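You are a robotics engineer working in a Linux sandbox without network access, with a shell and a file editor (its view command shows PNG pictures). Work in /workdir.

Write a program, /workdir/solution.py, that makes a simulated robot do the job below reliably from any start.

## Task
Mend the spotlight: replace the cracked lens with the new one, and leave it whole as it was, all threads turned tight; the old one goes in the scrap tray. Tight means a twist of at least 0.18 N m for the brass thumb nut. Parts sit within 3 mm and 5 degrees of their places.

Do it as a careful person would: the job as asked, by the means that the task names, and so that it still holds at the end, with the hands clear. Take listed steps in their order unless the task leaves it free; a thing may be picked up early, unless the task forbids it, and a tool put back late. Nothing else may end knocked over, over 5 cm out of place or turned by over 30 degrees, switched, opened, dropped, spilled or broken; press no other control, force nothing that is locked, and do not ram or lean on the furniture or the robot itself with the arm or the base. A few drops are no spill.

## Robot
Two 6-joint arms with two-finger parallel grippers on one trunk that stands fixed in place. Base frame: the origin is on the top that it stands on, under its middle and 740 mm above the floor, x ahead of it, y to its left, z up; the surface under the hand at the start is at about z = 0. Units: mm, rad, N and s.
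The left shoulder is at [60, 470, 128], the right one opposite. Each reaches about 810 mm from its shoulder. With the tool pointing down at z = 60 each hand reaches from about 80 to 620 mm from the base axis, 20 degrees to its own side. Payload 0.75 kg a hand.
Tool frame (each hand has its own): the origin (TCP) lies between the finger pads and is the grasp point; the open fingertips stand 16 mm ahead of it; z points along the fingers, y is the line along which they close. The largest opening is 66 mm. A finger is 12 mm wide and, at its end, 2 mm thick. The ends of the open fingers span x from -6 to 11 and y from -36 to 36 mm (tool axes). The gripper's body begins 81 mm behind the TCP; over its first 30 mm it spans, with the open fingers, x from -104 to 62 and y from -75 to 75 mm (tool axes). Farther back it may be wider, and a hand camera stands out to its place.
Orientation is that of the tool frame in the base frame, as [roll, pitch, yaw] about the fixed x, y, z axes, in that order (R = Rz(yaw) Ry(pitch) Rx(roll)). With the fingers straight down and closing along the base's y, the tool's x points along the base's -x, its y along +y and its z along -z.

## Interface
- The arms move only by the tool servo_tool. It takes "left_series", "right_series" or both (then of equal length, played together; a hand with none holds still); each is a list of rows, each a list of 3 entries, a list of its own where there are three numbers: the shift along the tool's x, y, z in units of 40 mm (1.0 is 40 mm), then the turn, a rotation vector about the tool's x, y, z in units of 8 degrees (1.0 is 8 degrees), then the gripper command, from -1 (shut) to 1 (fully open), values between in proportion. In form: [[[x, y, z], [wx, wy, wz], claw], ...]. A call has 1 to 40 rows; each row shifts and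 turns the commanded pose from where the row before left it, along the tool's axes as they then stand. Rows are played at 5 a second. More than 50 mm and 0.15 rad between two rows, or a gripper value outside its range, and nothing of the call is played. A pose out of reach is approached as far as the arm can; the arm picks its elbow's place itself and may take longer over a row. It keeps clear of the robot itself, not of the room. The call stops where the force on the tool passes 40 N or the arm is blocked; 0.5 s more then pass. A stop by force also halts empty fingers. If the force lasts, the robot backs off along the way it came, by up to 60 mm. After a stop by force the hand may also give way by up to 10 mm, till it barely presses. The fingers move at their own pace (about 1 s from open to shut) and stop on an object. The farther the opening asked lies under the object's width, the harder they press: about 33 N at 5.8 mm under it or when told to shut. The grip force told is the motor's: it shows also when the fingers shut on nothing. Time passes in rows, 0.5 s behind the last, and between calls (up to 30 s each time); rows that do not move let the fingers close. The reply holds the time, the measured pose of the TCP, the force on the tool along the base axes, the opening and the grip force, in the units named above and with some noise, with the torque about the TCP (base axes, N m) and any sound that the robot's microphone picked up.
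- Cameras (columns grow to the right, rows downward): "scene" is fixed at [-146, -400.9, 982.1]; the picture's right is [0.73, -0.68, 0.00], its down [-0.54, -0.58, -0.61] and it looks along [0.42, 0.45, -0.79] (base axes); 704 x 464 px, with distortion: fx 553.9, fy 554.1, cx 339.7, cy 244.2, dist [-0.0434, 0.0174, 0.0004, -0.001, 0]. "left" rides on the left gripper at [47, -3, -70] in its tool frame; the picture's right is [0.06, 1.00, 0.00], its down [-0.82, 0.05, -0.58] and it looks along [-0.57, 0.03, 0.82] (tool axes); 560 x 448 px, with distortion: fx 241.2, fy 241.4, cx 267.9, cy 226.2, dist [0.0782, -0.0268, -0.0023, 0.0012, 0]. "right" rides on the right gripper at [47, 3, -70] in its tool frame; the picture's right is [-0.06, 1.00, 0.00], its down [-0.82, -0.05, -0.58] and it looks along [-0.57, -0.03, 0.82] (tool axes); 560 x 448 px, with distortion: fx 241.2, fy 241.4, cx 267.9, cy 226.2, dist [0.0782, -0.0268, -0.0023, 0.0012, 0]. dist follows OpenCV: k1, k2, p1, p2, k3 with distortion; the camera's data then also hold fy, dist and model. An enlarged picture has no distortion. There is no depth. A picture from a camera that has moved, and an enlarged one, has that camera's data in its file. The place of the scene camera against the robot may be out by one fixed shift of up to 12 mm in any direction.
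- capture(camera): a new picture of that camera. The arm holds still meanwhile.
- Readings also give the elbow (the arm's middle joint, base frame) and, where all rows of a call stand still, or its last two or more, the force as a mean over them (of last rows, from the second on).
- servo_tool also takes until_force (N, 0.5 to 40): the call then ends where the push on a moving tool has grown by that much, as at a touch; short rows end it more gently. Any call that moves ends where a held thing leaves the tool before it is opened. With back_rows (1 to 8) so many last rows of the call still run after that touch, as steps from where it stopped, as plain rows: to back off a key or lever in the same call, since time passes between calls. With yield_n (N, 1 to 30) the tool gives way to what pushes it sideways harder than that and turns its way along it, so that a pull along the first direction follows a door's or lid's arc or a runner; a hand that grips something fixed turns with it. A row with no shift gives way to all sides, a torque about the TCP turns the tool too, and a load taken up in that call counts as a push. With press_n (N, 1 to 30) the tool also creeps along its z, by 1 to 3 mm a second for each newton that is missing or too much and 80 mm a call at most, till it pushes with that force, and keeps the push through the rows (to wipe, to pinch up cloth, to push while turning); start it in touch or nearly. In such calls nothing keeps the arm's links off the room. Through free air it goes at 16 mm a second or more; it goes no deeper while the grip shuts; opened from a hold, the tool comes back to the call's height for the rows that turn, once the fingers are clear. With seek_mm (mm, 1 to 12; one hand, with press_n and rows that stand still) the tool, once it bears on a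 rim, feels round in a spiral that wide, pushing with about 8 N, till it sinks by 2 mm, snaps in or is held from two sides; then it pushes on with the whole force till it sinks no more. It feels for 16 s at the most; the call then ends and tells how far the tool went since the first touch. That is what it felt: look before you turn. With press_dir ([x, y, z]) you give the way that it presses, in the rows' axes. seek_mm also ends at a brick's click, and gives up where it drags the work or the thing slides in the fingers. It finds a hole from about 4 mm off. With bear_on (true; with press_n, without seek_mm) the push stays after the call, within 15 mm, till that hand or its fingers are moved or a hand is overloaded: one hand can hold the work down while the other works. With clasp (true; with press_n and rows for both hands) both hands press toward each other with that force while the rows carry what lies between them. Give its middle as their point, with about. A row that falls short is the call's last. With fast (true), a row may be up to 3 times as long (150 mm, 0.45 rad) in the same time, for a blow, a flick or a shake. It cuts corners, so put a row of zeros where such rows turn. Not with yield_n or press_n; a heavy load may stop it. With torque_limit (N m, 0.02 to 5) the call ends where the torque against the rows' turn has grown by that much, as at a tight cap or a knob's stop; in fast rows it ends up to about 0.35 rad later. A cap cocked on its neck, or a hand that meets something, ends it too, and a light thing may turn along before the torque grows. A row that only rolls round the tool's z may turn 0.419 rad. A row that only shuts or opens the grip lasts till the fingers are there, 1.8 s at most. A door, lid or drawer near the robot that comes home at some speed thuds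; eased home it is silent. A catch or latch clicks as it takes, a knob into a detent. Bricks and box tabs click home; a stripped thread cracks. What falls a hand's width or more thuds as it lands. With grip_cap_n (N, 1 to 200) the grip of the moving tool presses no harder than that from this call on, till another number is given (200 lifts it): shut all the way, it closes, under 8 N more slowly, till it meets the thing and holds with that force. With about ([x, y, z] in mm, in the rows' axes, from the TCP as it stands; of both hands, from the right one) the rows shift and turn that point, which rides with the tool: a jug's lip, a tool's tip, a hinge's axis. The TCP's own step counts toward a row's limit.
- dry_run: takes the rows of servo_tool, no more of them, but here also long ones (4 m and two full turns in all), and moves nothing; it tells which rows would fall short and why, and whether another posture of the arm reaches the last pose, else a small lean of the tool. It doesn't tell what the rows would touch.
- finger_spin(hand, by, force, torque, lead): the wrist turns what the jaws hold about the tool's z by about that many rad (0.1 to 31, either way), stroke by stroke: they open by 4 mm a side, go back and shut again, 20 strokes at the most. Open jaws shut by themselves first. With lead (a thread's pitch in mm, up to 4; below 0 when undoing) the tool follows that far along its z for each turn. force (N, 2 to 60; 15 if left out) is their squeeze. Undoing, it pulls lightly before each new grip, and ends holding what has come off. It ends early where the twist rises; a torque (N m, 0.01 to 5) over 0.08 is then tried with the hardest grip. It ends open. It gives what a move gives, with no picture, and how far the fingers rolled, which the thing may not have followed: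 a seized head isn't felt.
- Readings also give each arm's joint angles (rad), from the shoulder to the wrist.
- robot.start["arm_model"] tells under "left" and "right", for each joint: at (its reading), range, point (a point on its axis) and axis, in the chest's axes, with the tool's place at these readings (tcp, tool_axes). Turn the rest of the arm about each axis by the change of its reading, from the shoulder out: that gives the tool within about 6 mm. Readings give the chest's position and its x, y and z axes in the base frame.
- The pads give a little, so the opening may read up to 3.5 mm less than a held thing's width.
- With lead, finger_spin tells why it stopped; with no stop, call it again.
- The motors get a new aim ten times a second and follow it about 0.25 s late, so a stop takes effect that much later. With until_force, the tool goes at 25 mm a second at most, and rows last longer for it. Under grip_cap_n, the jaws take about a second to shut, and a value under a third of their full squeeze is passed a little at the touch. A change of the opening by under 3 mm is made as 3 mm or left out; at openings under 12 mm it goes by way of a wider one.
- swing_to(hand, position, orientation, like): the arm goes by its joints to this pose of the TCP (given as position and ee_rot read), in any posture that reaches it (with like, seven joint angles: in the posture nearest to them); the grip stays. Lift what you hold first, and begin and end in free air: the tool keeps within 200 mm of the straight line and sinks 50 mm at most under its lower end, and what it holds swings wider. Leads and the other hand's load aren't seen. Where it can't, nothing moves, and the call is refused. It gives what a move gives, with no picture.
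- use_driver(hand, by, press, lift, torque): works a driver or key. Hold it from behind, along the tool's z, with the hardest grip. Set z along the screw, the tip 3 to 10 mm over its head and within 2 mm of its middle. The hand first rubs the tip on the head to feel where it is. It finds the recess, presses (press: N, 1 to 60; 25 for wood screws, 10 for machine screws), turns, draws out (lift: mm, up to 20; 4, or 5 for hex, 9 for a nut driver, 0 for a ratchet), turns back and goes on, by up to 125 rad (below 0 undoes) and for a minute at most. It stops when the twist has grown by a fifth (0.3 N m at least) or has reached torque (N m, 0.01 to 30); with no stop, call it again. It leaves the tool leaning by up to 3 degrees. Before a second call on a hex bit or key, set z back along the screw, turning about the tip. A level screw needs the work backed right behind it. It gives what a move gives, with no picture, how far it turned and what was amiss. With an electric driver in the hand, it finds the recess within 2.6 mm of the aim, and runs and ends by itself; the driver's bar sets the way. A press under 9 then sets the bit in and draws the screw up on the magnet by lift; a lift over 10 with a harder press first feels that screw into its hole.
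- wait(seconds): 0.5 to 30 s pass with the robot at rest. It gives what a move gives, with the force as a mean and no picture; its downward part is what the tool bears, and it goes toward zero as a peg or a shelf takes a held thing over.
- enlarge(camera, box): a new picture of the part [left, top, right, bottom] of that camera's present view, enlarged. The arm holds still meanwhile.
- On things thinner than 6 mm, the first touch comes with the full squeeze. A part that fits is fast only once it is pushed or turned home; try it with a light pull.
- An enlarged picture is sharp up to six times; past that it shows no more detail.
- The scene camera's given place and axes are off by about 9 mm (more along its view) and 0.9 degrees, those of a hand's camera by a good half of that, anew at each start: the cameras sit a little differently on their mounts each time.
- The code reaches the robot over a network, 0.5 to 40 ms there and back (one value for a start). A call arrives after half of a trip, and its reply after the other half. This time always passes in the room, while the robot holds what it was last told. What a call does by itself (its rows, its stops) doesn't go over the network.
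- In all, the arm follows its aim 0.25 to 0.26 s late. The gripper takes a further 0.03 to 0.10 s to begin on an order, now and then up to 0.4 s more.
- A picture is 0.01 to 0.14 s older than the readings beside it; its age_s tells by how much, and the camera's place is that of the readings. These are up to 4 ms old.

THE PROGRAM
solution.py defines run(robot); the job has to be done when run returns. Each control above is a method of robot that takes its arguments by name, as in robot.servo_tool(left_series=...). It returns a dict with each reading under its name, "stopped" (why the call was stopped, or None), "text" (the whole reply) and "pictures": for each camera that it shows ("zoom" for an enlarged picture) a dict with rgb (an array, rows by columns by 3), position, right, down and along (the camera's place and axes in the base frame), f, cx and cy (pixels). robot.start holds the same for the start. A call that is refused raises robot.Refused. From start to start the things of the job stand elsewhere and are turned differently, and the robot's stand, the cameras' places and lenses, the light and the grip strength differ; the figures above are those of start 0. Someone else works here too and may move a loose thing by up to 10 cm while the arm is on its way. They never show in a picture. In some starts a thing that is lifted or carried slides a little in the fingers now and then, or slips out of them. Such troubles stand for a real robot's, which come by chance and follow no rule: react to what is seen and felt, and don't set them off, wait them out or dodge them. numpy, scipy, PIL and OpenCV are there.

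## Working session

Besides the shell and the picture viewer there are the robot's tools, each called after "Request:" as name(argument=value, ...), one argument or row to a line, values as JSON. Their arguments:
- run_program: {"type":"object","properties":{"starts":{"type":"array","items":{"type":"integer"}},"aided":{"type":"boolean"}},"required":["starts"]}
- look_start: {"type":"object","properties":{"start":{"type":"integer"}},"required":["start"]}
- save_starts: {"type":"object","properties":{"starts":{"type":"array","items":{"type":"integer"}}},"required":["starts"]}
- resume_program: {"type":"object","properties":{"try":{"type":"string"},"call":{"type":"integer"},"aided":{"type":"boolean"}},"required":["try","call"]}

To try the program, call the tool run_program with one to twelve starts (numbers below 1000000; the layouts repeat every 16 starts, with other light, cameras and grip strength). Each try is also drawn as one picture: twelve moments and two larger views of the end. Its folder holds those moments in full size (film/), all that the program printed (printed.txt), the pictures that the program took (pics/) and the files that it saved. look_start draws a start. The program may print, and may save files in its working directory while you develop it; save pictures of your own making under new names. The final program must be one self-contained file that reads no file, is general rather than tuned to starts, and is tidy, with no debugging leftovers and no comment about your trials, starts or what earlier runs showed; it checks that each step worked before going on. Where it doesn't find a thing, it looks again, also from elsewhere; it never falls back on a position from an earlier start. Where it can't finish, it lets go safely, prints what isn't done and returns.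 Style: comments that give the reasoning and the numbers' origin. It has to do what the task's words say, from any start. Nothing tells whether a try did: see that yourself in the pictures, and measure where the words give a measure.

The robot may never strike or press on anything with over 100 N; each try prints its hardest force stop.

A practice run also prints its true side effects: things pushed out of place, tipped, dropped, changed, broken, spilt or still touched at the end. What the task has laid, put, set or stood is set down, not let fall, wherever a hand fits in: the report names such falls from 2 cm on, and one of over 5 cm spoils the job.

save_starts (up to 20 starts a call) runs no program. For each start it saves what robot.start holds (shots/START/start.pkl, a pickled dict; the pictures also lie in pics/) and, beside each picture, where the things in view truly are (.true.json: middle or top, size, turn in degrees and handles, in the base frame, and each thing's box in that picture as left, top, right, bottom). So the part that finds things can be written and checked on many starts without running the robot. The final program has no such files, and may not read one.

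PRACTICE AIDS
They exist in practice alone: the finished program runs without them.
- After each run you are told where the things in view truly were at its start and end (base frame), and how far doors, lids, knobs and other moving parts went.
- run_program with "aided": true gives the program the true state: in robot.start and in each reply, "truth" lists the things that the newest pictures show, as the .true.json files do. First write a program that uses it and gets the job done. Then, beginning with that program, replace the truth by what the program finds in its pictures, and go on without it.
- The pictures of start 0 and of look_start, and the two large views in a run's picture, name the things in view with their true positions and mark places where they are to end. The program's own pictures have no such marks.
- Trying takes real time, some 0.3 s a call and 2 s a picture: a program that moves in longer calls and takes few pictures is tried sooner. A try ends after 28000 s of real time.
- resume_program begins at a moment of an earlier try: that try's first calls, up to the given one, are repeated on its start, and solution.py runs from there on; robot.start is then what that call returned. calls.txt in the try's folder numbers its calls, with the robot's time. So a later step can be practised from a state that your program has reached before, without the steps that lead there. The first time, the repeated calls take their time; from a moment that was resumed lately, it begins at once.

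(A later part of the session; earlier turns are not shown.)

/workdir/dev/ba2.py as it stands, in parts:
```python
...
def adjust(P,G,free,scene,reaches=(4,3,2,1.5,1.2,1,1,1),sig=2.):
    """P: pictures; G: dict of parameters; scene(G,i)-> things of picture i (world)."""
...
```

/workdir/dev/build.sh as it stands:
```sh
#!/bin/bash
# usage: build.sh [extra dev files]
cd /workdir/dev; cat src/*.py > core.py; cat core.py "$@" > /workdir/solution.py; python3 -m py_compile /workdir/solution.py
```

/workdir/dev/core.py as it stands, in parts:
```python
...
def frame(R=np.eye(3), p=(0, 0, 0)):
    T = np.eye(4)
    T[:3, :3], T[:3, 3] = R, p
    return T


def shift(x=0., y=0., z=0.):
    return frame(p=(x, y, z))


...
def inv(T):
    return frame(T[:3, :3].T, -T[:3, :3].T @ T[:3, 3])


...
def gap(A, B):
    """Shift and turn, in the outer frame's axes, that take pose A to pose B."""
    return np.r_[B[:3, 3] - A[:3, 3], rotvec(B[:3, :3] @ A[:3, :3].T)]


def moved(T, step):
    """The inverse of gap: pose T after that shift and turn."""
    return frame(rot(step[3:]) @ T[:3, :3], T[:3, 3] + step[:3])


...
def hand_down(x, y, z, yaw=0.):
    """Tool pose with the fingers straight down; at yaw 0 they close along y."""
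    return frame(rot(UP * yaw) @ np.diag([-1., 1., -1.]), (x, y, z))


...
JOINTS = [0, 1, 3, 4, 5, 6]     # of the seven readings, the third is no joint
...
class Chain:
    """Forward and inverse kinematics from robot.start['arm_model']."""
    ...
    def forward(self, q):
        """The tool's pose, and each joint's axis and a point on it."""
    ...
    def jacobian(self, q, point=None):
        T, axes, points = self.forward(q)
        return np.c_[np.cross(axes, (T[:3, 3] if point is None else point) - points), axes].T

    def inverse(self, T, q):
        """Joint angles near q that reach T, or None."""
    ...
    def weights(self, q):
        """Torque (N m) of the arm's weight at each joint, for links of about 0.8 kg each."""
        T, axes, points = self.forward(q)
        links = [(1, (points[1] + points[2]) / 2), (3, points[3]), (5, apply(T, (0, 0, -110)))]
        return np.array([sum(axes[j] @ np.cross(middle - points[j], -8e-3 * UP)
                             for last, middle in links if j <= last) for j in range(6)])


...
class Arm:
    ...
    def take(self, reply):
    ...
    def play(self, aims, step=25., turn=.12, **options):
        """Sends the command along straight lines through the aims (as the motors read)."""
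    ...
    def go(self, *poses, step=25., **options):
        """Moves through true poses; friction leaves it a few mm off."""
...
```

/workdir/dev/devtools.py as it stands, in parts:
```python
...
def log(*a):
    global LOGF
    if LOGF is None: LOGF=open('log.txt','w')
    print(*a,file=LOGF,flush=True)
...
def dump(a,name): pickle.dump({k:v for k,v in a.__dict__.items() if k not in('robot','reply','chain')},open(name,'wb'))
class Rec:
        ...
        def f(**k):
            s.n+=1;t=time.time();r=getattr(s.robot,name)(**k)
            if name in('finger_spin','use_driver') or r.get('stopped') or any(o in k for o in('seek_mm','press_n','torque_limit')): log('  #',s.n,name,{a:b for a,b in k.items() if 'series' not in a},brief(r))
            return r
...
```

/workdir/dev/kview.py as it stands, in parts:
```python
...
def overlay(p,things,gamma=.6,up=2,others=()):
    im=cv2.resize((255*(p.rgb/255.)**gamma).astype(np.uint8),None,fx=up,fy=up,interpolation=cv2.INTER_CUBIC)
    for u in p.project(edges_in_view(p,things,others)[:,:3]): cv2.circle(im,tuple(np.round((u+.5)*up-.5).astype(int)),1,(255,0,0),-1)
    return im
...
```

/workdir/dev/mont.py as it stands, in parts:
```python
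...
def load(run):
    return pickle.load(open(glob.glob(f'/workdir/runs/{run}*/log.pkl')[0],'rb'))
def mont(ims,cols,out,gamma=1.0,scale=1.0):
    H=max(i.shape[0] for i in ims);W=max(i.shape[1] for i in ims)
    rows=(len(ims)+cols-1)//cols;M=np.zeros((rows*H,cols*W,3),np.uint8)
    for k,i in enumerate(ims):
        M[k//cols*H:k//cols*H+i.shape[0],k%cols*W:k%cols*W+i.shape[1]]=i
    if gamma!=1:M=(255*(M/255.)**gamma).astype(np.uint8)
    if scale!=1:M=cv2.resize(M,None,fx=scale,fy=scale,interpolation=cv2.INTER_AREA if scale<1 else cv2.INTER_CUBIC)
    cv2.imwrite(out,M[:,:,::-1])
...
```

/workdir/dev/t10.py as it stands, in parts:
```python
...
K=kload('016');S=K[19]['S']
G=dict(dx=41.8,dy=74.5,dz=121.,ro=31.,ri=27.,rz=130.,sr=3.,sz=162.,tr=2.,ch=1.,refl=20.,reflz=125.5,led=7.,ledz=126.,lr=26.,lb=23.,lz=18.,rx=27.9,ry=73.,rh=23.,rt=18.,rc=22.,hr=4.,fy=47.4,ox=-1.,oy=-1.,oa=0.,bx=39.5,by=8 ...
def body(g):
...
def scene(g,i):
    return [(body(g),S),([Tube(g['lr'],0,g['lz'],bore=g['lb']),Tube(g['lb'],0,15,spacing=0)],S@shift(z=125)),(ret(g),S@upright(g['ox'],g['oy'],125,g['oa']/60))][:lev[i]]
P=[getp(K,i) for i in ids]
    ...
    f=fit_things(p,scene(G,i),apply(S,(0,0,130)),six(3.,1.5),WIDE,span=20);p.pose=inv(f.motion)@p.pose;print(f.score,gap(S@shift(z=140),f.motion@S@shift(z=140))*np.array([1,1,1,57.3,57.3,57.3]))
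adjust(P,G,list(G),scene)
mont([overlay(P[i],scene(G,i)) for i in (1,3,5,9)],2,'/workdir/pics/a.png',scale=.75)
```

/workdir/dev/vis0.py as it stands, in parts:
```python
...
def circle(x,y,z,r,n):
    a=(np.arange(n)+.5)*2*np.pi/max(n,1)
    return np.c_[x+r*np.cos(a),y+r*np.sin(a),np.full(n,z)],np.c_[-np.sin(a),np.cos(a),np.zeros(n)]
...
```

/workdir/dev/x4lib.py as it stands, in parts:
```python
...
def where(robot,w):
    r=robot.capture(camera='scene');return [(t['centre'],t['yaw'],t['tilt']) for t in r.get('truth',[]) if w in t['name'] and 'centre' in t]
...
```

View /workdir/pics/a.png

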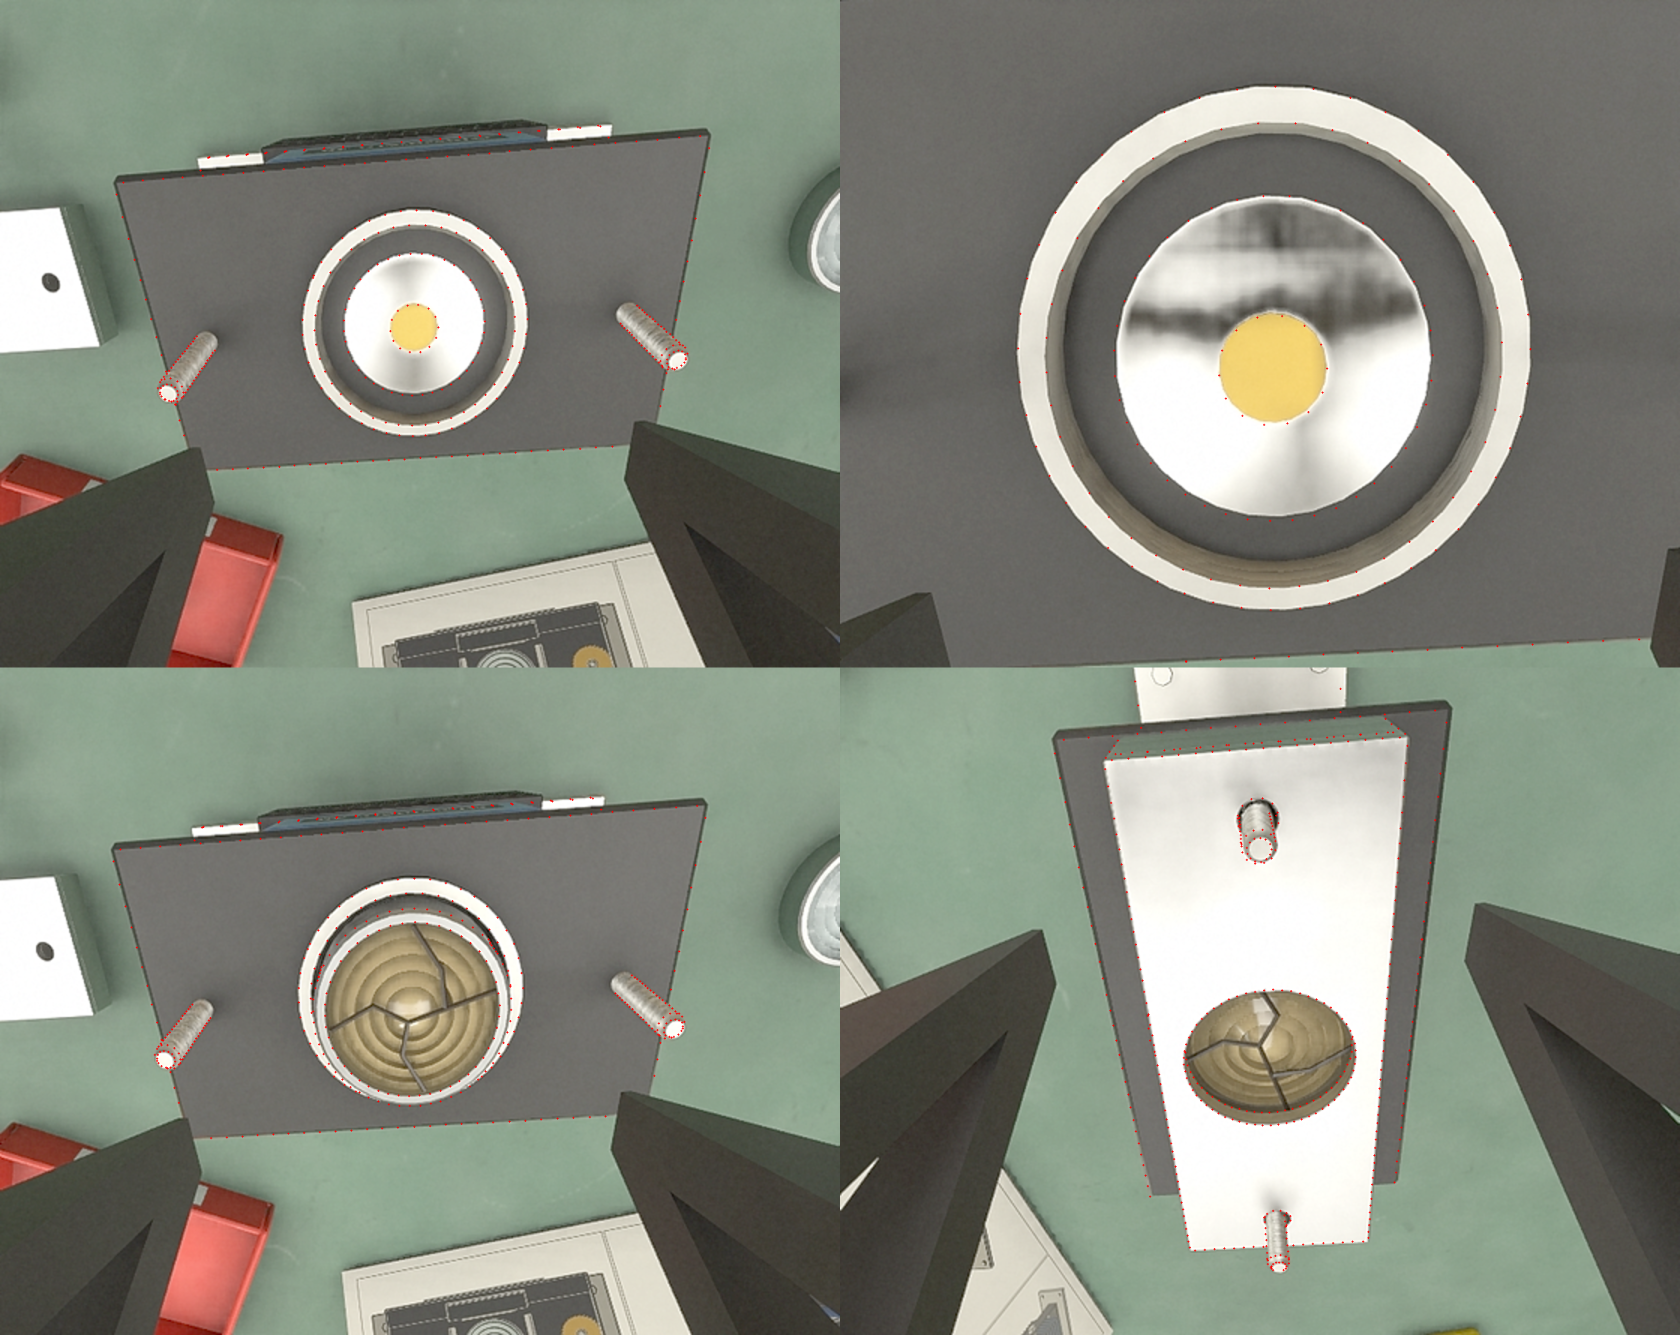

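```bash
cd /workdir/dev; python3 - <<'EOF'
s=open('t10.py').read()
s=s.replace("dx=41.8,dy=74.5,dz=121.,ro=31.,ri=27.,rz=130.","dx=42.,dy=75.,dz=121.,ro=31.1,ri=27.7,rz=130.5").replace("rc=22.","rc=21.1").replace("tr=2.,ch=1.","tr=2.1,ch=1.5").replace("refl=20.,","refl=19.9,").replace("rx=27.9","rx=27.8").replace("bx=39.5,by=84.5","bx=40.,by=85.")
s=s.replace("adjust(P,G,list(G),scene)","adjust(P,G,[k for k in G if k not in('dz','lz','rh','rt','bz')],scene,(3,2,1.5,1.2,1,1,1))")
s=s.replace("mont([overlay(P[i],scene(G,i)) for i in (1,3,5,9)],2,'/workdir/pics/a.png',scale=.75)","mont([overlay(P[i],scene(G,i),up=3)[a:a+500,b:b+800] for i,a,b in ((0,0,400),(1,200,100),(1,200,900),(9,0,400))],2,'/workdir/pics/a.png')")
open('t10.py','w').write(s)
EOF
python3 t10.py | tail -14
```

```text
0.8062519378321577 [ 1.04  0.7  -0.8   0.09  0.3  -0.06]
scores [0.81 0.8  0.82 0.83 0.79 0.79 0.78 0.75 0.79 0.76 0.83]
dx=41.61±0.03  dy=74.72±0.05  ro=31.02±0.03  ri=27.69±0.03  rz=131.07±0.09  sr=3.02±0.02  sz=163.16±0.10  tr=2.08±0.02  ch=1.69±0.14  refl=19.80±0.02  reflz=125.12±0.12  led=6.74±0.03  ledz=125.14±0.21  lr=25.99±0.04  lb=22.89±0.04  rx=27.53±0.03  ry=72.80±0.06  rc=21.02±0.03  hr=4.02±0.05  fy=47.49±0.34  ox=-0.70±0.03  oy=-0.66±0.05  oa=0.02±0.04  bx=40.49±0.15  by=83.18±0.17
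0 [-0.15 -1.67  1.33 -0.48  0.08  0.03]
1 [ 0.53 -0.12 -0.16 -0.05 -0.25 -0.01]
2 [-0.59  1.35  0.02  0.49  0.21  0.04]
3 [ 0.6   0.02 -0.29  0.01 -0.3  -0.72]
4 [-0.8   0.    0.29  0.17  0.59 -0.02]
5 [ 0.2  -0.2   0.13 -0.15 -0.24 -0.07]
6 [ 0.1   0.11  0.46  0.1  -0.29 -0.05]
7 [-0.08 -0.22  0.63  0.17 -0.43 -0.03]
8 [ 0.26 -0.96  0.86 -0.43 -0.46  0.02]
9 [-0.   -1.29  0.87 -0.39 -0.23  0.01]
10 [ 0.17 -0.94  0.73 -0.37 -0.41  0.02]
```

View /workdir/pics/a.png

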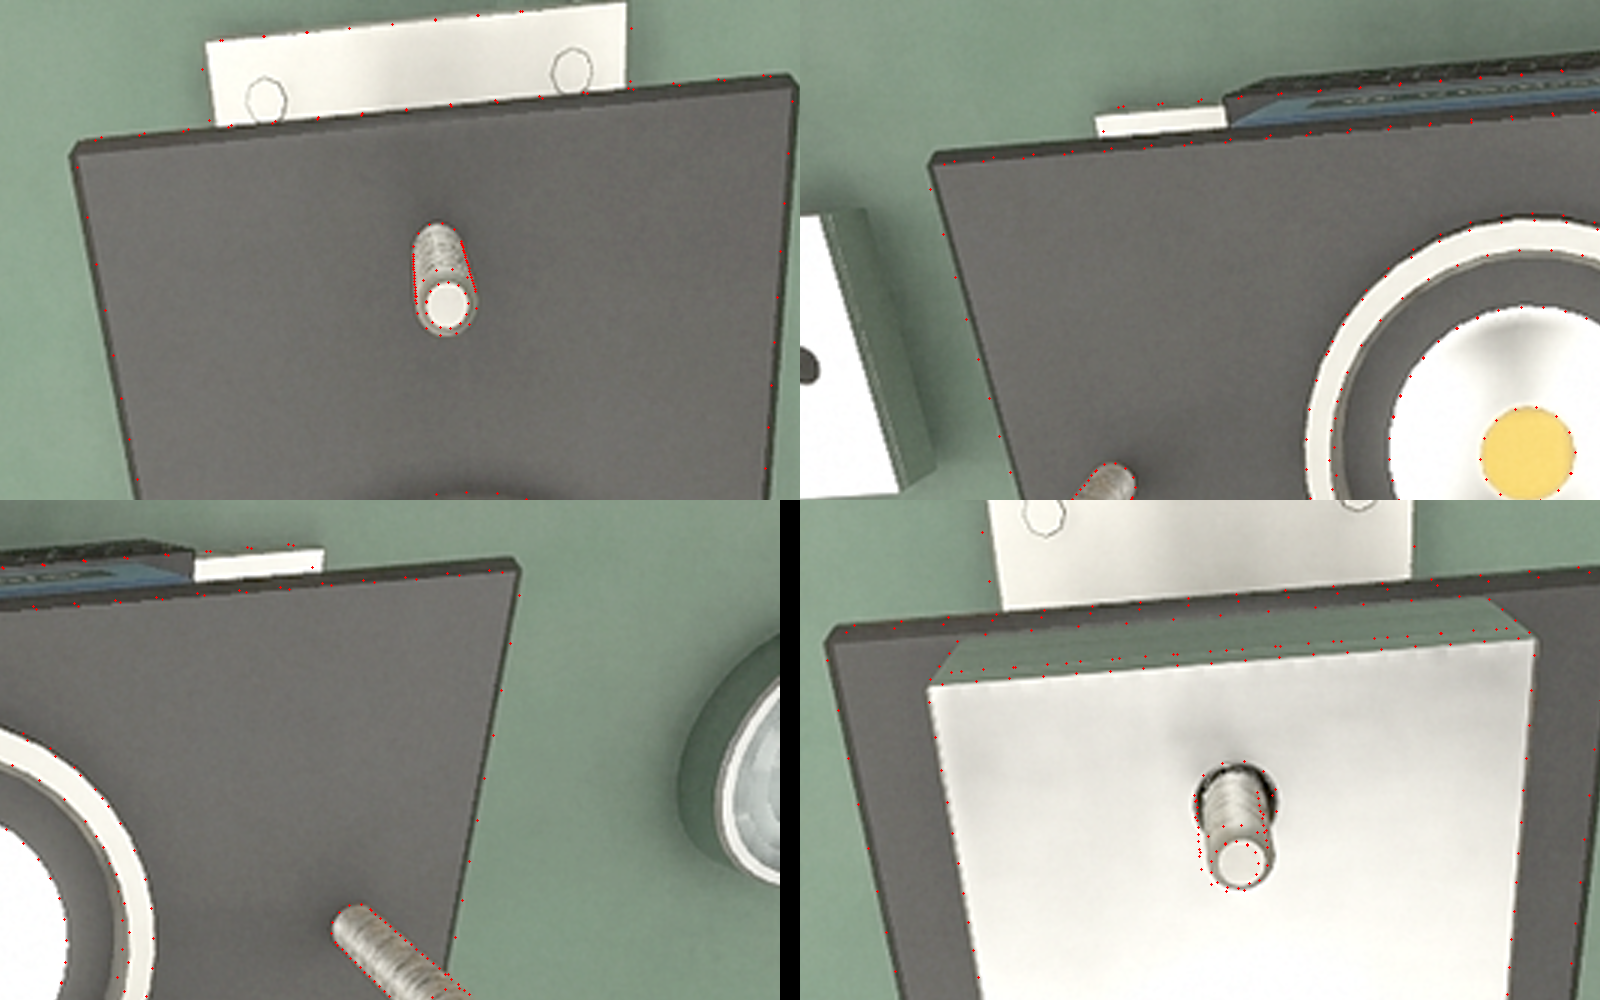

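```bash
cd /workdir/dev; cat > x6.py <<'EOF'
def run(robot):
    a=Arm(robot,'right');D=[];rng=np.random.default_rng(int(abs(robot.start['right_position'][0])*10))
    def rec(t): D.append(dict(tag=t,aim=a.aim.copy(),**{k[6:]:v for k,v in a.reply.items() if k.startswith('right_')},time=a.reply['time']))
    rec('start')
    for G in (hand_down(290,-140,225,1.57),hand_down(290,-80,225,0),hand_down(290,-20,215,0),hand_down(330,-260,225,.5),hand_down(330,-260,70,.5)):
        a.go(G);rec('go')
        for k in range(5):
            a.play([moved(G,np.r_[rng.normal(0,5,3),rng.normal(0,.01,3)])],3);rec('move')
            a.take(robot.wait(seconds=2.5));rec('wait')
            a.take(robot.wait(seconds=2.5));rec('wait')
    pickle.dump(dict(D=D,start={k:v for k,v in robot.start.items() if k!='pictures'}),open('D.pkl','wb'))
EOF
./build.sh devtools.py x6.py
```

```text
(no output)
```

Request:
run_program(
  starts=[1,18,39],
)

```text
start 1: the program ran to its end; ended at 194 s after 80 calls; force stops 0; side effects: none; picture: runs/017_start1/film.png
truly, at the start (base frame, mm): new lens middle [295.0, 115.0, 9.0], turned -91.0 degrees; lens retainer middle [290.0, -80.0, 137.0], turned -90.0 degrees; light shade middle [290.0, -80.0, 174.0], turned -90.0 degrees; brass thumb nut middle [290.0, -20.0, 160.0], turned -90.0 degrees; brass thumb nut middle [290.0, -140.0, 160.0], turned -90.0 degrees; cracked lens middle [290.0, -80.0, 134.0], turned -90.0 degrees; scrap tray top [466.0, -253.0, 4.0], turned -115.0 degrees; stopwatch middle [160.0, 340.0, 9.0], turned -78.0 degrees; scrap tray middle [466.0, -253.0, 15.0], turned -115.0 degrees
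truly, at the end (base frame, mm): new lens middle [295.0, 115.0, 9.0], turned -91.0 degrees; lens retainer middle [290.0, -80.0, 137.0], turned -90.0 degrees; light shade middle [290.0, -80.0, 174.0], turned -90.0 degrees; brass thumb nut middle [290.0, -20.0, 160.0], turned -90.0 degrees; brass thumb nut middle [290.0, -140.0, 160.0], turned -90.0 degrees; cracked lens middle [290.0, -80.0, 134.0], turned -90.0 degrees; scrap tray top [466.0, -253.0, 4.0], turned -115.0 degrees; scrap tray middle [466.0, -253.0, 15.0], turned -115.0 degrees; small carton middle [640.0, -340.0, 30.0], turned -84.0 degrees; stopwatch middle [160.0, 340.0, 9.0], turned -78.0 degrees; parts bin middle [600.0, -540.0, 38.0], turned -93.0 degrees; leaflet middle [550.0, 99.0, 133.0], turned -79.0 degrees

start 18: the program ran to its end; ended at 194 s after 80 calls; force stops 0; side effects: none; picture: runs/017_start18/film.png
truly, at the start (base frame, mm): new lens middle [154.0, -2.0, 9.0], turned 41.0 degrees; lens retainer middle [290.0, -80.0, 137.0], turned -90.0 degrees; light shade middle [290.0, -80.0, 174.0], turned -90.0 degrees; brass thumb nut middle [290.0, -20.0, 160.0], turned -90.0 degrees; brass thumb nut middle [290.0, -140.0, 160.0], turned -90.0 degrees; cracked lens middle [290.0, -80.0, 134.0], turned -90.0 degrees; scrap tray top [449.0, -336.0, 4.0], turned -99.0 degrees; stopwatch middle [160.0, 340.0, 9.0], turned -78.0 degrees; scrap tray middle [449.0, -336.0, 15.0], turned -99.0 degrees; leaflet middle [555.0, 238.0, 133.0], turned -110.0 degrees
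truly, at the end (base frame, mm): new lens middle [154.0, -2.0, 9.0], turned 41.0 degrees; lens retainer middle [290.0, -80.0, 137.0], turned -90.0 degrees; light shade middle [290.0, -80.0, 174.0], turned -90.0 degrees; brass thumb nut middle [290.0, -20.0, 160.0], turned -90.0 degrees; brass thumb nut middle [290.0, -140.0, 160.0], turned -90.0 degrees; cracked lens middle [290.0, -80.0, 134.0], turned -90.0 degrees; scrap tray middle [449.0, -336.0, 15.0], turned -99.0 degrees; small carton middle [640.0, -340.0, 30.0], turned -84.0 degrees; parts bin middle [600.0, -540.0, 38.0], turned -93.0 degrees; stopwatch middle [160.0, 340.0, 9.0], turned -78.0 degrees; leaflet middle [555.0, 238.0, 133.0], turned -110.0 degrees

start 39: the program ran to its end; ended at 199 s after 80 calls; force stops 0; side effects: none; picture: runs/017_start39/film.png
truly, at the start (base frame, mm): new lens middle [168.0, -59.0, 9.0], turned 176.0 degrees; lens retainer middle [290.0, -80.0, 137.0], turned -90.0 degrees; light shade middle [290.0, -80.0, 174.0], turned -90.0 degrees; brass thumb nut middle [290.0, -20.0, 160.0], turned -90.0 degrees; brass thumb nut middle [290.0, -140.0, 160.0], turned -90.0 degrees; cracked lens middle [290.0, -80.0, 134.0], turned -90.0 degrees; scrap tray top [303.0, -338.0, 4.0], turned -119.0 degrees; scrap tray middle [303.0, -338.0, 15.0], turned -119.0 degrees; stopwatch middle [160.0, 340.0, 9.0], turned -78.0 degrees; leaflet middle [482.0, 243.0, 133.0], turned -94.0 degrees
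truly, at the end (base frame, mm): new lens middle [168.0, -59.0, 9.0], turned 176.0 degrees; lens retainer middle [290.0, -80.0, 137.0], turned -90.0 degrees; light shade middle [290.0, -80.0, 174.0], turned -90.0 degrees; brass thumb nut middle [290.0, -20.0, 160.0], turned -90.0 degrees; brass thumb nut middle [290.0, -140.0, 160.0], turned -90.0 degrees; cracked lens middle [290.0, -80.0, 134.0], turned -90.0 degrees; scrap tray top [303.0, -338.0, 4.0], turned -119.0 degrees; scrap tray middle [303.0, -338.0, 15.0], turned -119.0 degrees; small carton middle [640.0, -340.0, 30.0], turned -84.0 degrees; stopwatch middle [160.0, 340.0, 9.0], turned -78.0 degrees; leaflet middle [482.0, 243.0, 133.0], turned -94.0 degrees; parts bin middle [600.0, -540.0, 38.0], turned -93.0 degrees
```

```bash
cd /workdir/dev; cat > t11.py <<'EOF'
import pickle,numpy as np,sys
from core import *
from scipy.optimize import least_squares
np.set_printoptions(precision=2,suppress=True,linewidth=220)
KK=np.array([1,1,1,57.3,57.3,57.3])
def fused(c,d):
    q0=np.array(d['joint angles'])[JOINTS];T=frame(Rotation.from_euler('xyz',d['ee_rot']).as_matrix(),d['position'])
    J=c.jacobian(q0);W=np.diag(np.r_[[.1]*3,[.0007]*3]**-2.)
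    return q0+np.linalg.solve(J.T@W@J+np.eye(6)/.0006**2,J.T@W@gap(c.forward(q0)[0],T)),q0,T
ALL=[]
for s in (1,18,39):
    P=pickle.load(open(f'/workdir/runs/017_start{s}/D.pkl','rb'));D=P['D'];c=Chain(P['start'],'right')
    if s==1: print(D[2].keys())
    F=[fused(c,d) for d in D];Q=np.array([f[0] for f in F])
    print('joint read - fused',np.std([f[1]-f[0] for f in F],0)*1e3,'pose resid',np.std([gap(c.forward(f[0])[0],f[2])*KK for f in F],0))
    tau=np.array([-c.jacobian(q).T@np.r_[np.array(d.get('mean force',d['wrist_force']))*1e-3,d['moment']] for q,d in zip(Q,D)])
    W=np.array([c.weights(q) for q in Q]);A0=D[0]['aim']
    def U(x):
        E=moved(A0,x[:6])@inv(A0);return np.array([c.inverse(E@d['aim'],q)-q for d,q in zip(D,Q)])
    def res(x): return (U(x)*x[6:12]+x[12:18]+np.r_[0,x[18:22],0]*W-tau).ravel()/np.tile([.15,.15,.15,.06,.06,.02],len(D))
    r=least_squares(res,np.r_[np.zeros(6),[100]*6,np.zeros(10)],x_scale=np.r_[1,1,1,[.01]*3,[50]*6,[.1]*10],diff_step=None,jac=lambda x:np.array([(res(x+e)-res(x))/e.max() for e in np.diag(np.r_[[.1]*3,[1e-3]*3,[1]*16])]).T,max_nfev=8);x=r.x
    print('E',x[:6]*KK,'kp',x[6:12],'off',x[12:18],'g',x[18:]);e=r.fun.reshape(-1,6)*[.15,.15,.15,.06,.06,.02];print('rms Nm',e.std(0),'mrad',e.std(0)/x[6:12]*1e3,'tau sd',tau.std(0))
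    ALL.append((D,Q,U(x),tau,c,x))
pickle.dump([(a[0],a[1],a[2],a[3],a[5]) for a in ALL],open('ALL17.pkl','wb'))
EOF
python3 t11.py
```

```text
dict_keys(['tag', 'aim', 'position', 'ee_rot', 'wrist_force', 'moment', 'width', 'grip_force', 'joint angles', 'elbow', 'time'])
joint read - fused [0.52 0.53 0.46 0.31 0.36 0.33] pose resid [0.04 0.05 0.05 0.03 0.03 0.03]
E [-0.34  0.91 -0.28  0.89 -0.09 -0.17] kp [ 25.88 -23.59 168.5    4.76 -30.29  12.23] off [ 0.01  0.06 -0.01 -0.07 -0.32 -0.04] g [-0.08  0.1  -0.   -0.02]
rms Nm [0.19 0.66 1.49 0.14 1.51 0.07] mrad [  7.27 -27.96   8.83  28.74 -49.7    5.35] tau sd [0.24 0.71 2.06 0.14 1.52 0.1 ]
joint read - fused [0.46 0.48 0.47 0.35 0.4  0.33] pose resid [0.05 0.05 0.04 0.03 0.03 0.03]
E [ 1.96 -1.16 10.01  1.08 -1.02  1.43] kp [ 29.37 -45.37 228.27  -2.33 -45.8    6.66] off [-0.02  0.19  5.85 -0.01  0.48  0.16] g [-0.14  0.29  0.52 -2.12]
rms Nm [0.16 0.6  1.41 0.15 1.6  0.05] mrad [  5.33 -13.19   6.17 -63.53 -34.87   7.69] tau sd [0.24 0.72 2.21 0.15 1.61 0.07]
joint read - fused [0.45 0.42 0.43 0.35 0.42 0.32] pose resid [0.04 0.05 0.04 0.03 0.03 0.02]
E [-4.19  0.28 10.5   0.66 -1.41  0.83] kp [ 22.02 -49.47 242.02   3.2  -66.01  13.98] off [-0.36 -0.49 -0.79  0.03  0.95 -0.02] g [-0.15  1.62 -0.08 -6.15]
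rms Nm [0.17 0.76 1.29 0.14 1.75 0.05] mrad [  7.76 -15.41   5.34  45.04 -26.57   3.77] tau sd [0.2  0.91 2.54 0.14 1.78 0.11]
```

```bash
cd /workdir/dev; cat > t12.py <<'EOF'
import pickle,numpy as np
from core import *
np.set_printoptions(precision=2,suppress=True,linewidth=220)
ALL=pickle.load(open('ALL17.pkl','rb'));P=pickle.load(open('/workdir/runs/017_start1/D.pkl','rb'));c=Chain(P['start'],'right')
for pose in (0,1,4):
    X=[];Y=[]
    for D,Q,U,tau,x in ALL:
        sl=slice(1+16*pose,17+16*pose);u=np.array([c.inverse(d['aim'],q)-q for d,q in zip(D[sl],Q[sl])])*1e3
        w=np.array([np.r_[d['wrist_force'],d['moment']] for d in D[sl]])
        X.append(u-u.mean(0));Y.append(w-w.mean(0))
    X=np.vstack(X);Y=np.vstack(Y);A=np.linalg.lstsq(X,Y,rcond=None)[0]
    print('pose',pose,'u sd',X.std(0),'w sd',Y.std(0),'resid',(Y-X@A).std(0));print(A.T)
    J=c.jacobian(Q[1+16*pose]);J[:3]/=1000;print('JT A *1e3');print(-J.T@A.T*1e3)
D,Q,U,tau,x=ALL[0]
for d,q in list(zip(D,Q))[:18]: print(d['tag'],d['time'],(c.inverse(d['aim'],q)-q)*1e3,d['wrist_force'],d['moment'])
EOF
python3 t12.py
```

```text
pose 0 u sd [5.42 8.59 7.79 2.45 4.16 6.14] w sd [3.7  4.89 2.72 0.07 0.08 0.09] resid [0.99 1.36 0.78 0.05 0.04 0.04]
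[[ 0.09 -0.26  0.24 -0.1   0.23  0.03]
 [ 0.04 -0.4   0.28 -0.17  0.26 -0.02]
 [ 0.03 -0.01  0.36 -0.14  0.2   0.01]
 [-0.01  0.    0.   -0.    0.01 -0.  ]
 [ 0.    0.    0.   -0.01 -0.01 -0.  ]
 [-0.    0.    0.    0.01 -0.    0.01]]
JT A *1e3
[[ 25.11   5.87  12.29   1.09  17.63  -0.32]
 [ -6.03  42.32 108.12 -31.65  55.75   4.21]
 [ 15.53 -92.7  179.14 -73.43 135.63   3.19]
 [ 11.3    2.37   5.48  16.77   8.1    9.95]
 [  7.72 -92.4   74.32 -33.9   78.55   1.22]
 [ -3.75   2.33   1.74   4.96  -1.05  14.91]]
pose 1 u sd [4.16 8.99 7.17 3.46 3.91 3.57] w sd [4.08 7.49 3.1  0.08 0.06 0.08] resid [1.28 2.25 1.18 0.06 0.05 0.04]
[[ 0.08 -0.33  0.2   0.    0.32 -0.09]
 [-0.03 -0.58  0.39 -0.02  0.48 -0.13]
 [ 0.01 -0.1   0.35 -0.04  0.29 -0.11]
 [-0.01  0.   -0.   -0.   -0.    0.01]
 [-0.   -0.    0.   -0.01 -0.   -0.  ]
 [ 0.01  0.   -0.   -0.    0.01 -0.  ]]
JT A *1e3
[[  31.6     4.94  -10.85    9.84    1.29   -2.45]
 [   1.26   20.25  113.09  -15.37   76.03  -23.97]
 [   2.41 -140.11  175.62  -13.4   184.09  -49.53]
 [  19.83    2.17   -3.54   13.06    6.48   -3.74]
 [  -1.48 -130.74   85.     -2.33  115.65  -22.17]
 [   6.71    0.85   -1.39   -4.26   11.83   -0.13]]
pose 4 u sd [5.48 6.83 7.13 3.4  3.34 7.01] w sd [3.17 2.87 2.02 0.06 0.08 0.1 ] resid [1.   1.04 0.5  0.04 0.05 0.05]
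[[ 0.04 -0.28  0.3   0.12  0.15  0.06]
 [-0.09 -0.24  0.21 -0.03  0.12 -0.04]
 [-0.01  0.26  0.22 -0.    0.05 -0.02]
 [ 0.   -0.   -0.   -0.    0.    0.  ]
 [-0.    0.    0.01 -0.01  0.    0.  ]
 [ 0.   -0.    0.    0.02 -0.    0.01]]
JT A *1e3
[[ 31.43   8.31   5.56  14.15  -0.59   9.14]
 [ -2.66  66.08  86.57   8.59  27.12  -6.91]
 [ -6.68 -64.72 175.    32.16  78.68   2.6 ]
 [ 18.39   2.1    0.93  33.2   -4.6   15.82]
 [ -0.54 -76.04  63.11  20.36  38.83   3.3 ]
 [  1.    -1.85   0.01  18.33  -1.11  13.42]]
start 0.0 [ 0.68 -0.53  0.88 -0.75 -0.83  1.03] [0.0, 0.5, -0.2] [0.02, -0.02, -0.02]
go 3.4 [  4.38   1.57  16.33   2.57 -11.25  -6.77] [-0.1, 1.3, 3.0] [-0.05, 0.1, -0.11]
move 4.3 [ 8.22  2.38  9.31  1.36 -5.14 -0.12] [0.8, 1.5, 3.2] [-0.14, 0.01, -0.13]
wait 7.3 [ 7.94  2.06  8.67  1.24 -4.98 -0.24] [0.3, 1.2, 1.7] [-0.11, 0.0, -0.06]
wait 10.3 [ 7.65  1.19  7.71  1.   -4.41  0.48] [0.7, -0.2, 1.8] [-0.05, -0.01, -0.08]
move 11.8 [ -5.96  10.92 -16.42   5.03  10.11  -3.49] [-5.5, -6.0, -3.8] [0.05, -0.1, -0.11]
wait 14.9 [-5.44  7.09 -9.52  3.98  5.84 -3.32] [-5.0, -5.5, -2.6] [0.04, -0.11, -0.1]
wait 17.9 [-5.37  7.12 -8.86  4.47  6.63 -3.28] [-3.4, -5.2, -3.2] [0.06, -0.07, -0.1]
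move 19.0 [  4.42 -17.14   5.67  -2.92  -1.31  -0.84] [5.5, 8.9, 3.1] [-0.07, 0.15, -0.13]
wait 22.0 [  4.33 -13.12   1.27  -2.15   0.45  -0.45] [4.5, 6.7, 2.1] [-0.07, 0.11, -0.1]
wait 25.0 [  4.32 -12.23   0.59  -2.37   0.44   0.7 ] [3.8, 6.9, 1.0] [-0.08, 0.05, -0.08]
move 26.1 [ -7.11 -21.27   5.64   4.13  -3.53   4.27] [1.7, 4.0, -0.8] [0.06, -0.15, 0.07]
wait 29.1 [ -6.48 -16.9    5.48   3.86  -3.51   4.98] [3.8, 5.6, -0.1] [-0.03, -0.07, 0.09]
wait 32.1 [ -6.05 -16.16   5.61   4.04  -4.03   5.17] [1.8, 5.1, 0.6] [-0.05, -0.06, 0.05]
move 33.3 [  2.14 -12.07   1.05   2.91  -0.77   0.77] [5.0, 5.6, 1.4] [-0.14, -0.01, -0.11]
wait 36.3 [  1.81 -10.88   0.18   1.95   0.54   0.61] [3.3, 5.9, 1.1] [-0.09, 0.0, -0.06]
wait 39.3 [  1.28 -10.21   0.25   2.45   0.49   0.39] [4.0, 6.0, 1.0] [-0.11, 0.0, -0.06]
go 42.6 [ 4.25  0.58 -1.8   5.37 -3.43  5.71] [-3.3, -8.0, -2.7] [-0.13, 0.05, 0.06]
```

```bash
cd /workdir/dev; cat > t13.py <<'EOF'
import pickle,numpy as np
from core import *
from scipy.optimize import least_squares
import cv2
np.set_printoptions(precision=2,suppress=True,linewidth=220);KK=np.array([1,1,1,57.3,57.3,57.3])
ALL=pickle.load(open('ALL17.pkl','rb'));P=pickle.load(open('/workdir/runs/017_start1/D.pkl','rb'));c=Chain(P['start'],'right')
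im=np.full((900,1500,3),255,np.uint8)
for n,(D,Q,U,tau,x) in enumerate(ALL):
    A0=D[0]['aim'];u0=np.array([c.inverse(d['aim'],q)-q for d,q in zip(D,Q)])*1e3
    B=np.array([np.linalg.solve(c.jacobian(q),np.array([gap(d['aim'],moved(A0,e*1e-3)@inv(A0)@d['aim'])*1e3 for e in np.eye(6)]).T) for d,q in zip(D,Q)])*1e3
    I=np.array([i for i in range(1,len(D)) if D[i]['tag']=='wait']);dq=(Q[I]-Q[I-1])*1e3
    def res(x): u=u0+B@x[:6];return (u[I-1]*x[6:12]-dq).ravel()
    r=least_squares(res,np.r_[np.zeros(6),[.14]*6],x_scale=np.r_[1,1,1,[.01]*3,[.1]*6],loss='soft_l1',f_scale=.4);x=r.x
    print('E',x[:6]*KK,'tau',-3.03/np.log(1-x[6:]),'rms',r.fun.reshape(-1,6).std(0));u=u0+B@x[:6]
    M=np.array([i for i in range(1,len(D)) if D[i]['tag']=='move']);mv=(Q[M]-Q[M-1])*1e3
    for j in range(6):
        ox=j*250+125
        cv2.line(im,(ox-120,150),(ox+120,150),(200,)*3);cv2.line(im,(ox,0),(ox,900),(200,)*3);cv2.line(im,(ox-120,600),(ox+120,600),(200,)*3)
        for k in(-10,-5,5,10):cv2.line(im,(ox-120,600-k*12),(ox+120,600-k*12),(235,)*3);cv2.line(im,(ox+k*6,0),(ox+k*6,300),(235,)*3)
        col=[(200,0,0),(0,0,200),(0,150,0)][n]
        for a,b in zip(u[I-1,j],dq[:,j]):cv2.circle(im,(int(ox+a*6),int(150-b*30)),2,col,-1)
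        for a,b in zip(mv[:,j],u[M,j]):cv2.circle(im,(int(ox+np.clip(a,-40,40)*3),int(600-b*12)),2,col,-1)
cv2.imwrite('/workdir/pics/a.png',im)
EOF
python3 t13.py
```

```text
E [ 0.36  1.3  -1.83 -0.22 -0.77 -0.74] tau [   75.18    30.9     16.01 -1132.81   423.5  22144.35] rms [0.4  0.78 1.08 0.77 1.82 0.57]
E [ 0.92  1.22 -0.09  0.04  0.09 -0.08] tau [ 31.07  32.49  12.04 207.55 108.32 116.72] rms [0.58 0.77 1.21 0.77 0.81 0.55]
E [-1.34  1.97 -1.87 -0.11 -0.14 -0.7 ] tau [ 66.2   39.7   15.16 115.75 165.08 385.66] rms [0.37 0.49 0.91 0.43 1.05 0.8 ]
```

View /workdir/pics/a.png

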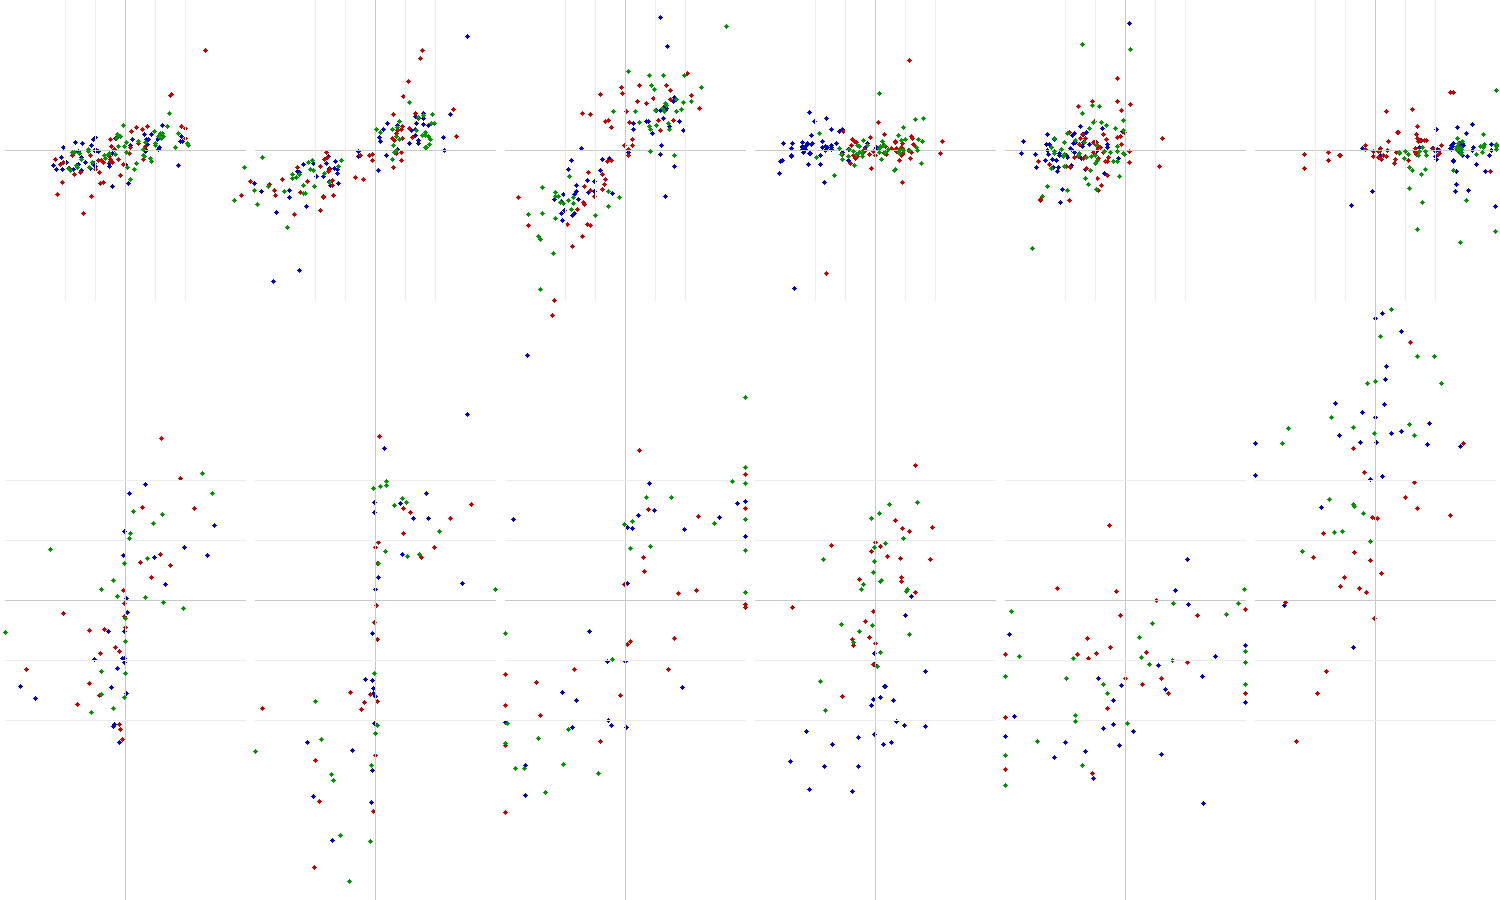

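```bash
cd /workdir/dev; cat > x6.py <<'EOF'
def fused(a):
    r=a.reply;c=a.chain;q0=np.array(r['right_joint angles'])[JOINTS]
    J=c.jacobian(q0);W=np.diag(np.r_[[.1]*3,[.0007]*3]**-2.)
    a.q=q0+np.linalg.solve(J.T@W@J+np.eye(6)/.0006**2,J.T@W@gap(c.forward(q0)[0],a.read))
def run(robot):
    a=Arm(robot,'right');rng=np.random.default_rng(1);c=a.chain
    def go(P,step=25.):
        a.play([P],step);fused(a);a.aim=moved(a.aim,.2*gap(a.aim,a.read))
    def joints(dq,step=2.):
        a.play([c.forward(c.inverse(a.aim,a.q)+dq)[0]],step);fused(a)
    for i in range(6): go(hand_down(290+rng.normal(0,30),-200+rng.normal(0,30),260+rng.normal(0,20),rng.normal(0,.5)))
    for G0 in (hand_down(290,-140,220,1.57),hand_down(290,-80,220,0),hand_down(290,-20,220,0)):
      for rep in range(4):
        G=shift(*rng.normal(0,2,2),0)@G0
        go(shift(*rng.normal(0,5,2),22)@G);go(shift(z=8)@G,4.)
        e0=gap(a.tool,G);tr=[]
        u=c.inverse(a.aim,a.q)-a.q;joints(-u*[1,1,1,0,0,0]);u=c.inverse(a.aim,a.q)-a.q
        for n in range(14):
            J=c.jacobian(a.q);e=gap(a.tool,G);dq=np.linalg.solve(J[[0,1,2,5]][:,[1,3,4,5]],e[[0,1,2,5]])
            miss=(e-J[:,1]*dq[0]);tr.append(dq[1:]*1e3)
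            if np.hypot(*miss[:2])<.35 and abs(dq[3])<.004:break
            d=dq[1:];d=np.where(np.abs(d)>[.001,.001,.003],np.sign(d)*np.clip(np.abs(d),.002,.004),0)
            joints(np.r_[0,0,0,d])
        q1=a.q.copy();joints(np.r_[0,dq[0]+.008,0,0,0,0],2.)
        J=c.jacobian(a.q);e=gap(a.tool,G);m2=e-J[:,1]*e[2]/J[2,1]
        log('first',e0[:3],'n',n,'miss',miss[:2],'after',m2[:2],'z',round(e[2],1),'dq',(a.q-q1)*1e3,'tilt',e[3:5]*57.3);log('     ',np.round(np.array(tr).T,0).tolist())
EOF
./build.sh devtools.py x6.py
```

```text
(no output)
```

Request:
run_program(
  starts=[1,18],
)

```text
start 1: the program ran to its end; ended at 163 s after 173 calls; force stops 0; side effects: none; picture: runs/018_start1/film.png
truly, at the start (base frame, mm): new lens middle [295.0, 115.0, 9.0], turned -91.0 degrees; lens retainer middle [290.0, -80.0, 137.0], turned -90.0 degrees; light shade middle [290.0, -80.0, 174.0], turned -90.0 degrees; brass thumb nut middle [290.0, -20.0, 160.0], turned -90.0 degrees; brass thumb nut middle [290.0, -140.0, 160.0], turned -90.0 degrees; cracked lens middle [290.0, -80.0, 134.0], turned -90.0 degrees; scrap tray top [466.0, -253.0, 4.0], turned -115.0 degrees; stopwatch middle [160.0, 340.0, 9.0], turned -78.0 degrees; scrap tray middle [466.0, -253.0, 15.0], turned -115.0 degrees
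truly, at the end (base frame, mm): new lens middle [295.0, 115.0, 9.0], turned -91.0 degrees; lens retainer middle [290.0, -80.0, 137.0], turned -90.0 degrees; light shade middle [290.0, -80.0, 174.0], turned -90.0 degrees; brass thumb nut middle [290.0, -20.0, 160.0], turned -90.0 degrees; brass thumb nut middle [290.0, -140.0, 160.0], turned -90.0 degrees; cracked lens middle [290.0, -80.0, 134.0], turned -90.0 degrees; leaflet middle [550.0, 99.0, 133.0], turned -79.0 degrees; scrap tray middle [466.0, -253.0, 15.0], turned -115.0 degrees; stopwatch middle [160.0, 340.0, 9.0], turned -78.0 degrees

start 18: the program ran to its end; ended at 160 s after 171 calls; force stops 0; side effects: none; picture: runs/018_start18/film.png
truly, at the start (base frame, mm): new lens middle [154.0, -2.0, 9.0], turned 41.0 degrees; lens retainer middle [290.0, -80.0, 137.0], turned -90.0 degrees; light shade middle [290.0, -80.0, 174.0], turned -90.0 degrees; brass thumb nut middle [290.0, -20.0, 160.0], turned -90.0 degrees; brass thumb nut middle [290.0, -140.0, 160.0], turned -90.0 degrees; cracked lens middle [290.0, -80.0, 134.0], turned -90.0 degrees; scrap tray top [449.0, -336.0, 4.0], turned -99.0 degrees; stopwatch middle [160.0, 340.0, 9.0], turned -78.0 degrees; scrap tray middle [449.0, -336.0, 15.0], turned -99.0 degrees; leaflet middle [555.0, 238.0, 133.0], turned -110.0 degrees
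truly, at the end (base frame, mm): new lens middle [154.0, -2.0, 9.0], turned 41.0 degrees; lens retainer middle [290.0, -80.0, 137.0], turned -90.0 degrees; light shade middle [290.0, -80.0, 174.0], turned -90.0 degrees; brass thumb nut middle [290.0, -20.0, 160.0], turned -90.0 degrees; brass thumb nut middle [290.0, -140.0, 160.0], turned -90.0 degrees; cracked lens middle [290.0, -80.0, 134.0], turned -90.0 degrees; scrap tray top [449.0, -336.0, 4.0], turned -99.0 degrees; stopwatch middle [160.0, 340.0, 9.0], turned -78.0 degrees; leaflet middle [555.0, 238.0, 133.0], turned -110.0 degrees; scrap tray middle [449.0, -336.0, 15.0], turned -99.0 degrees
```

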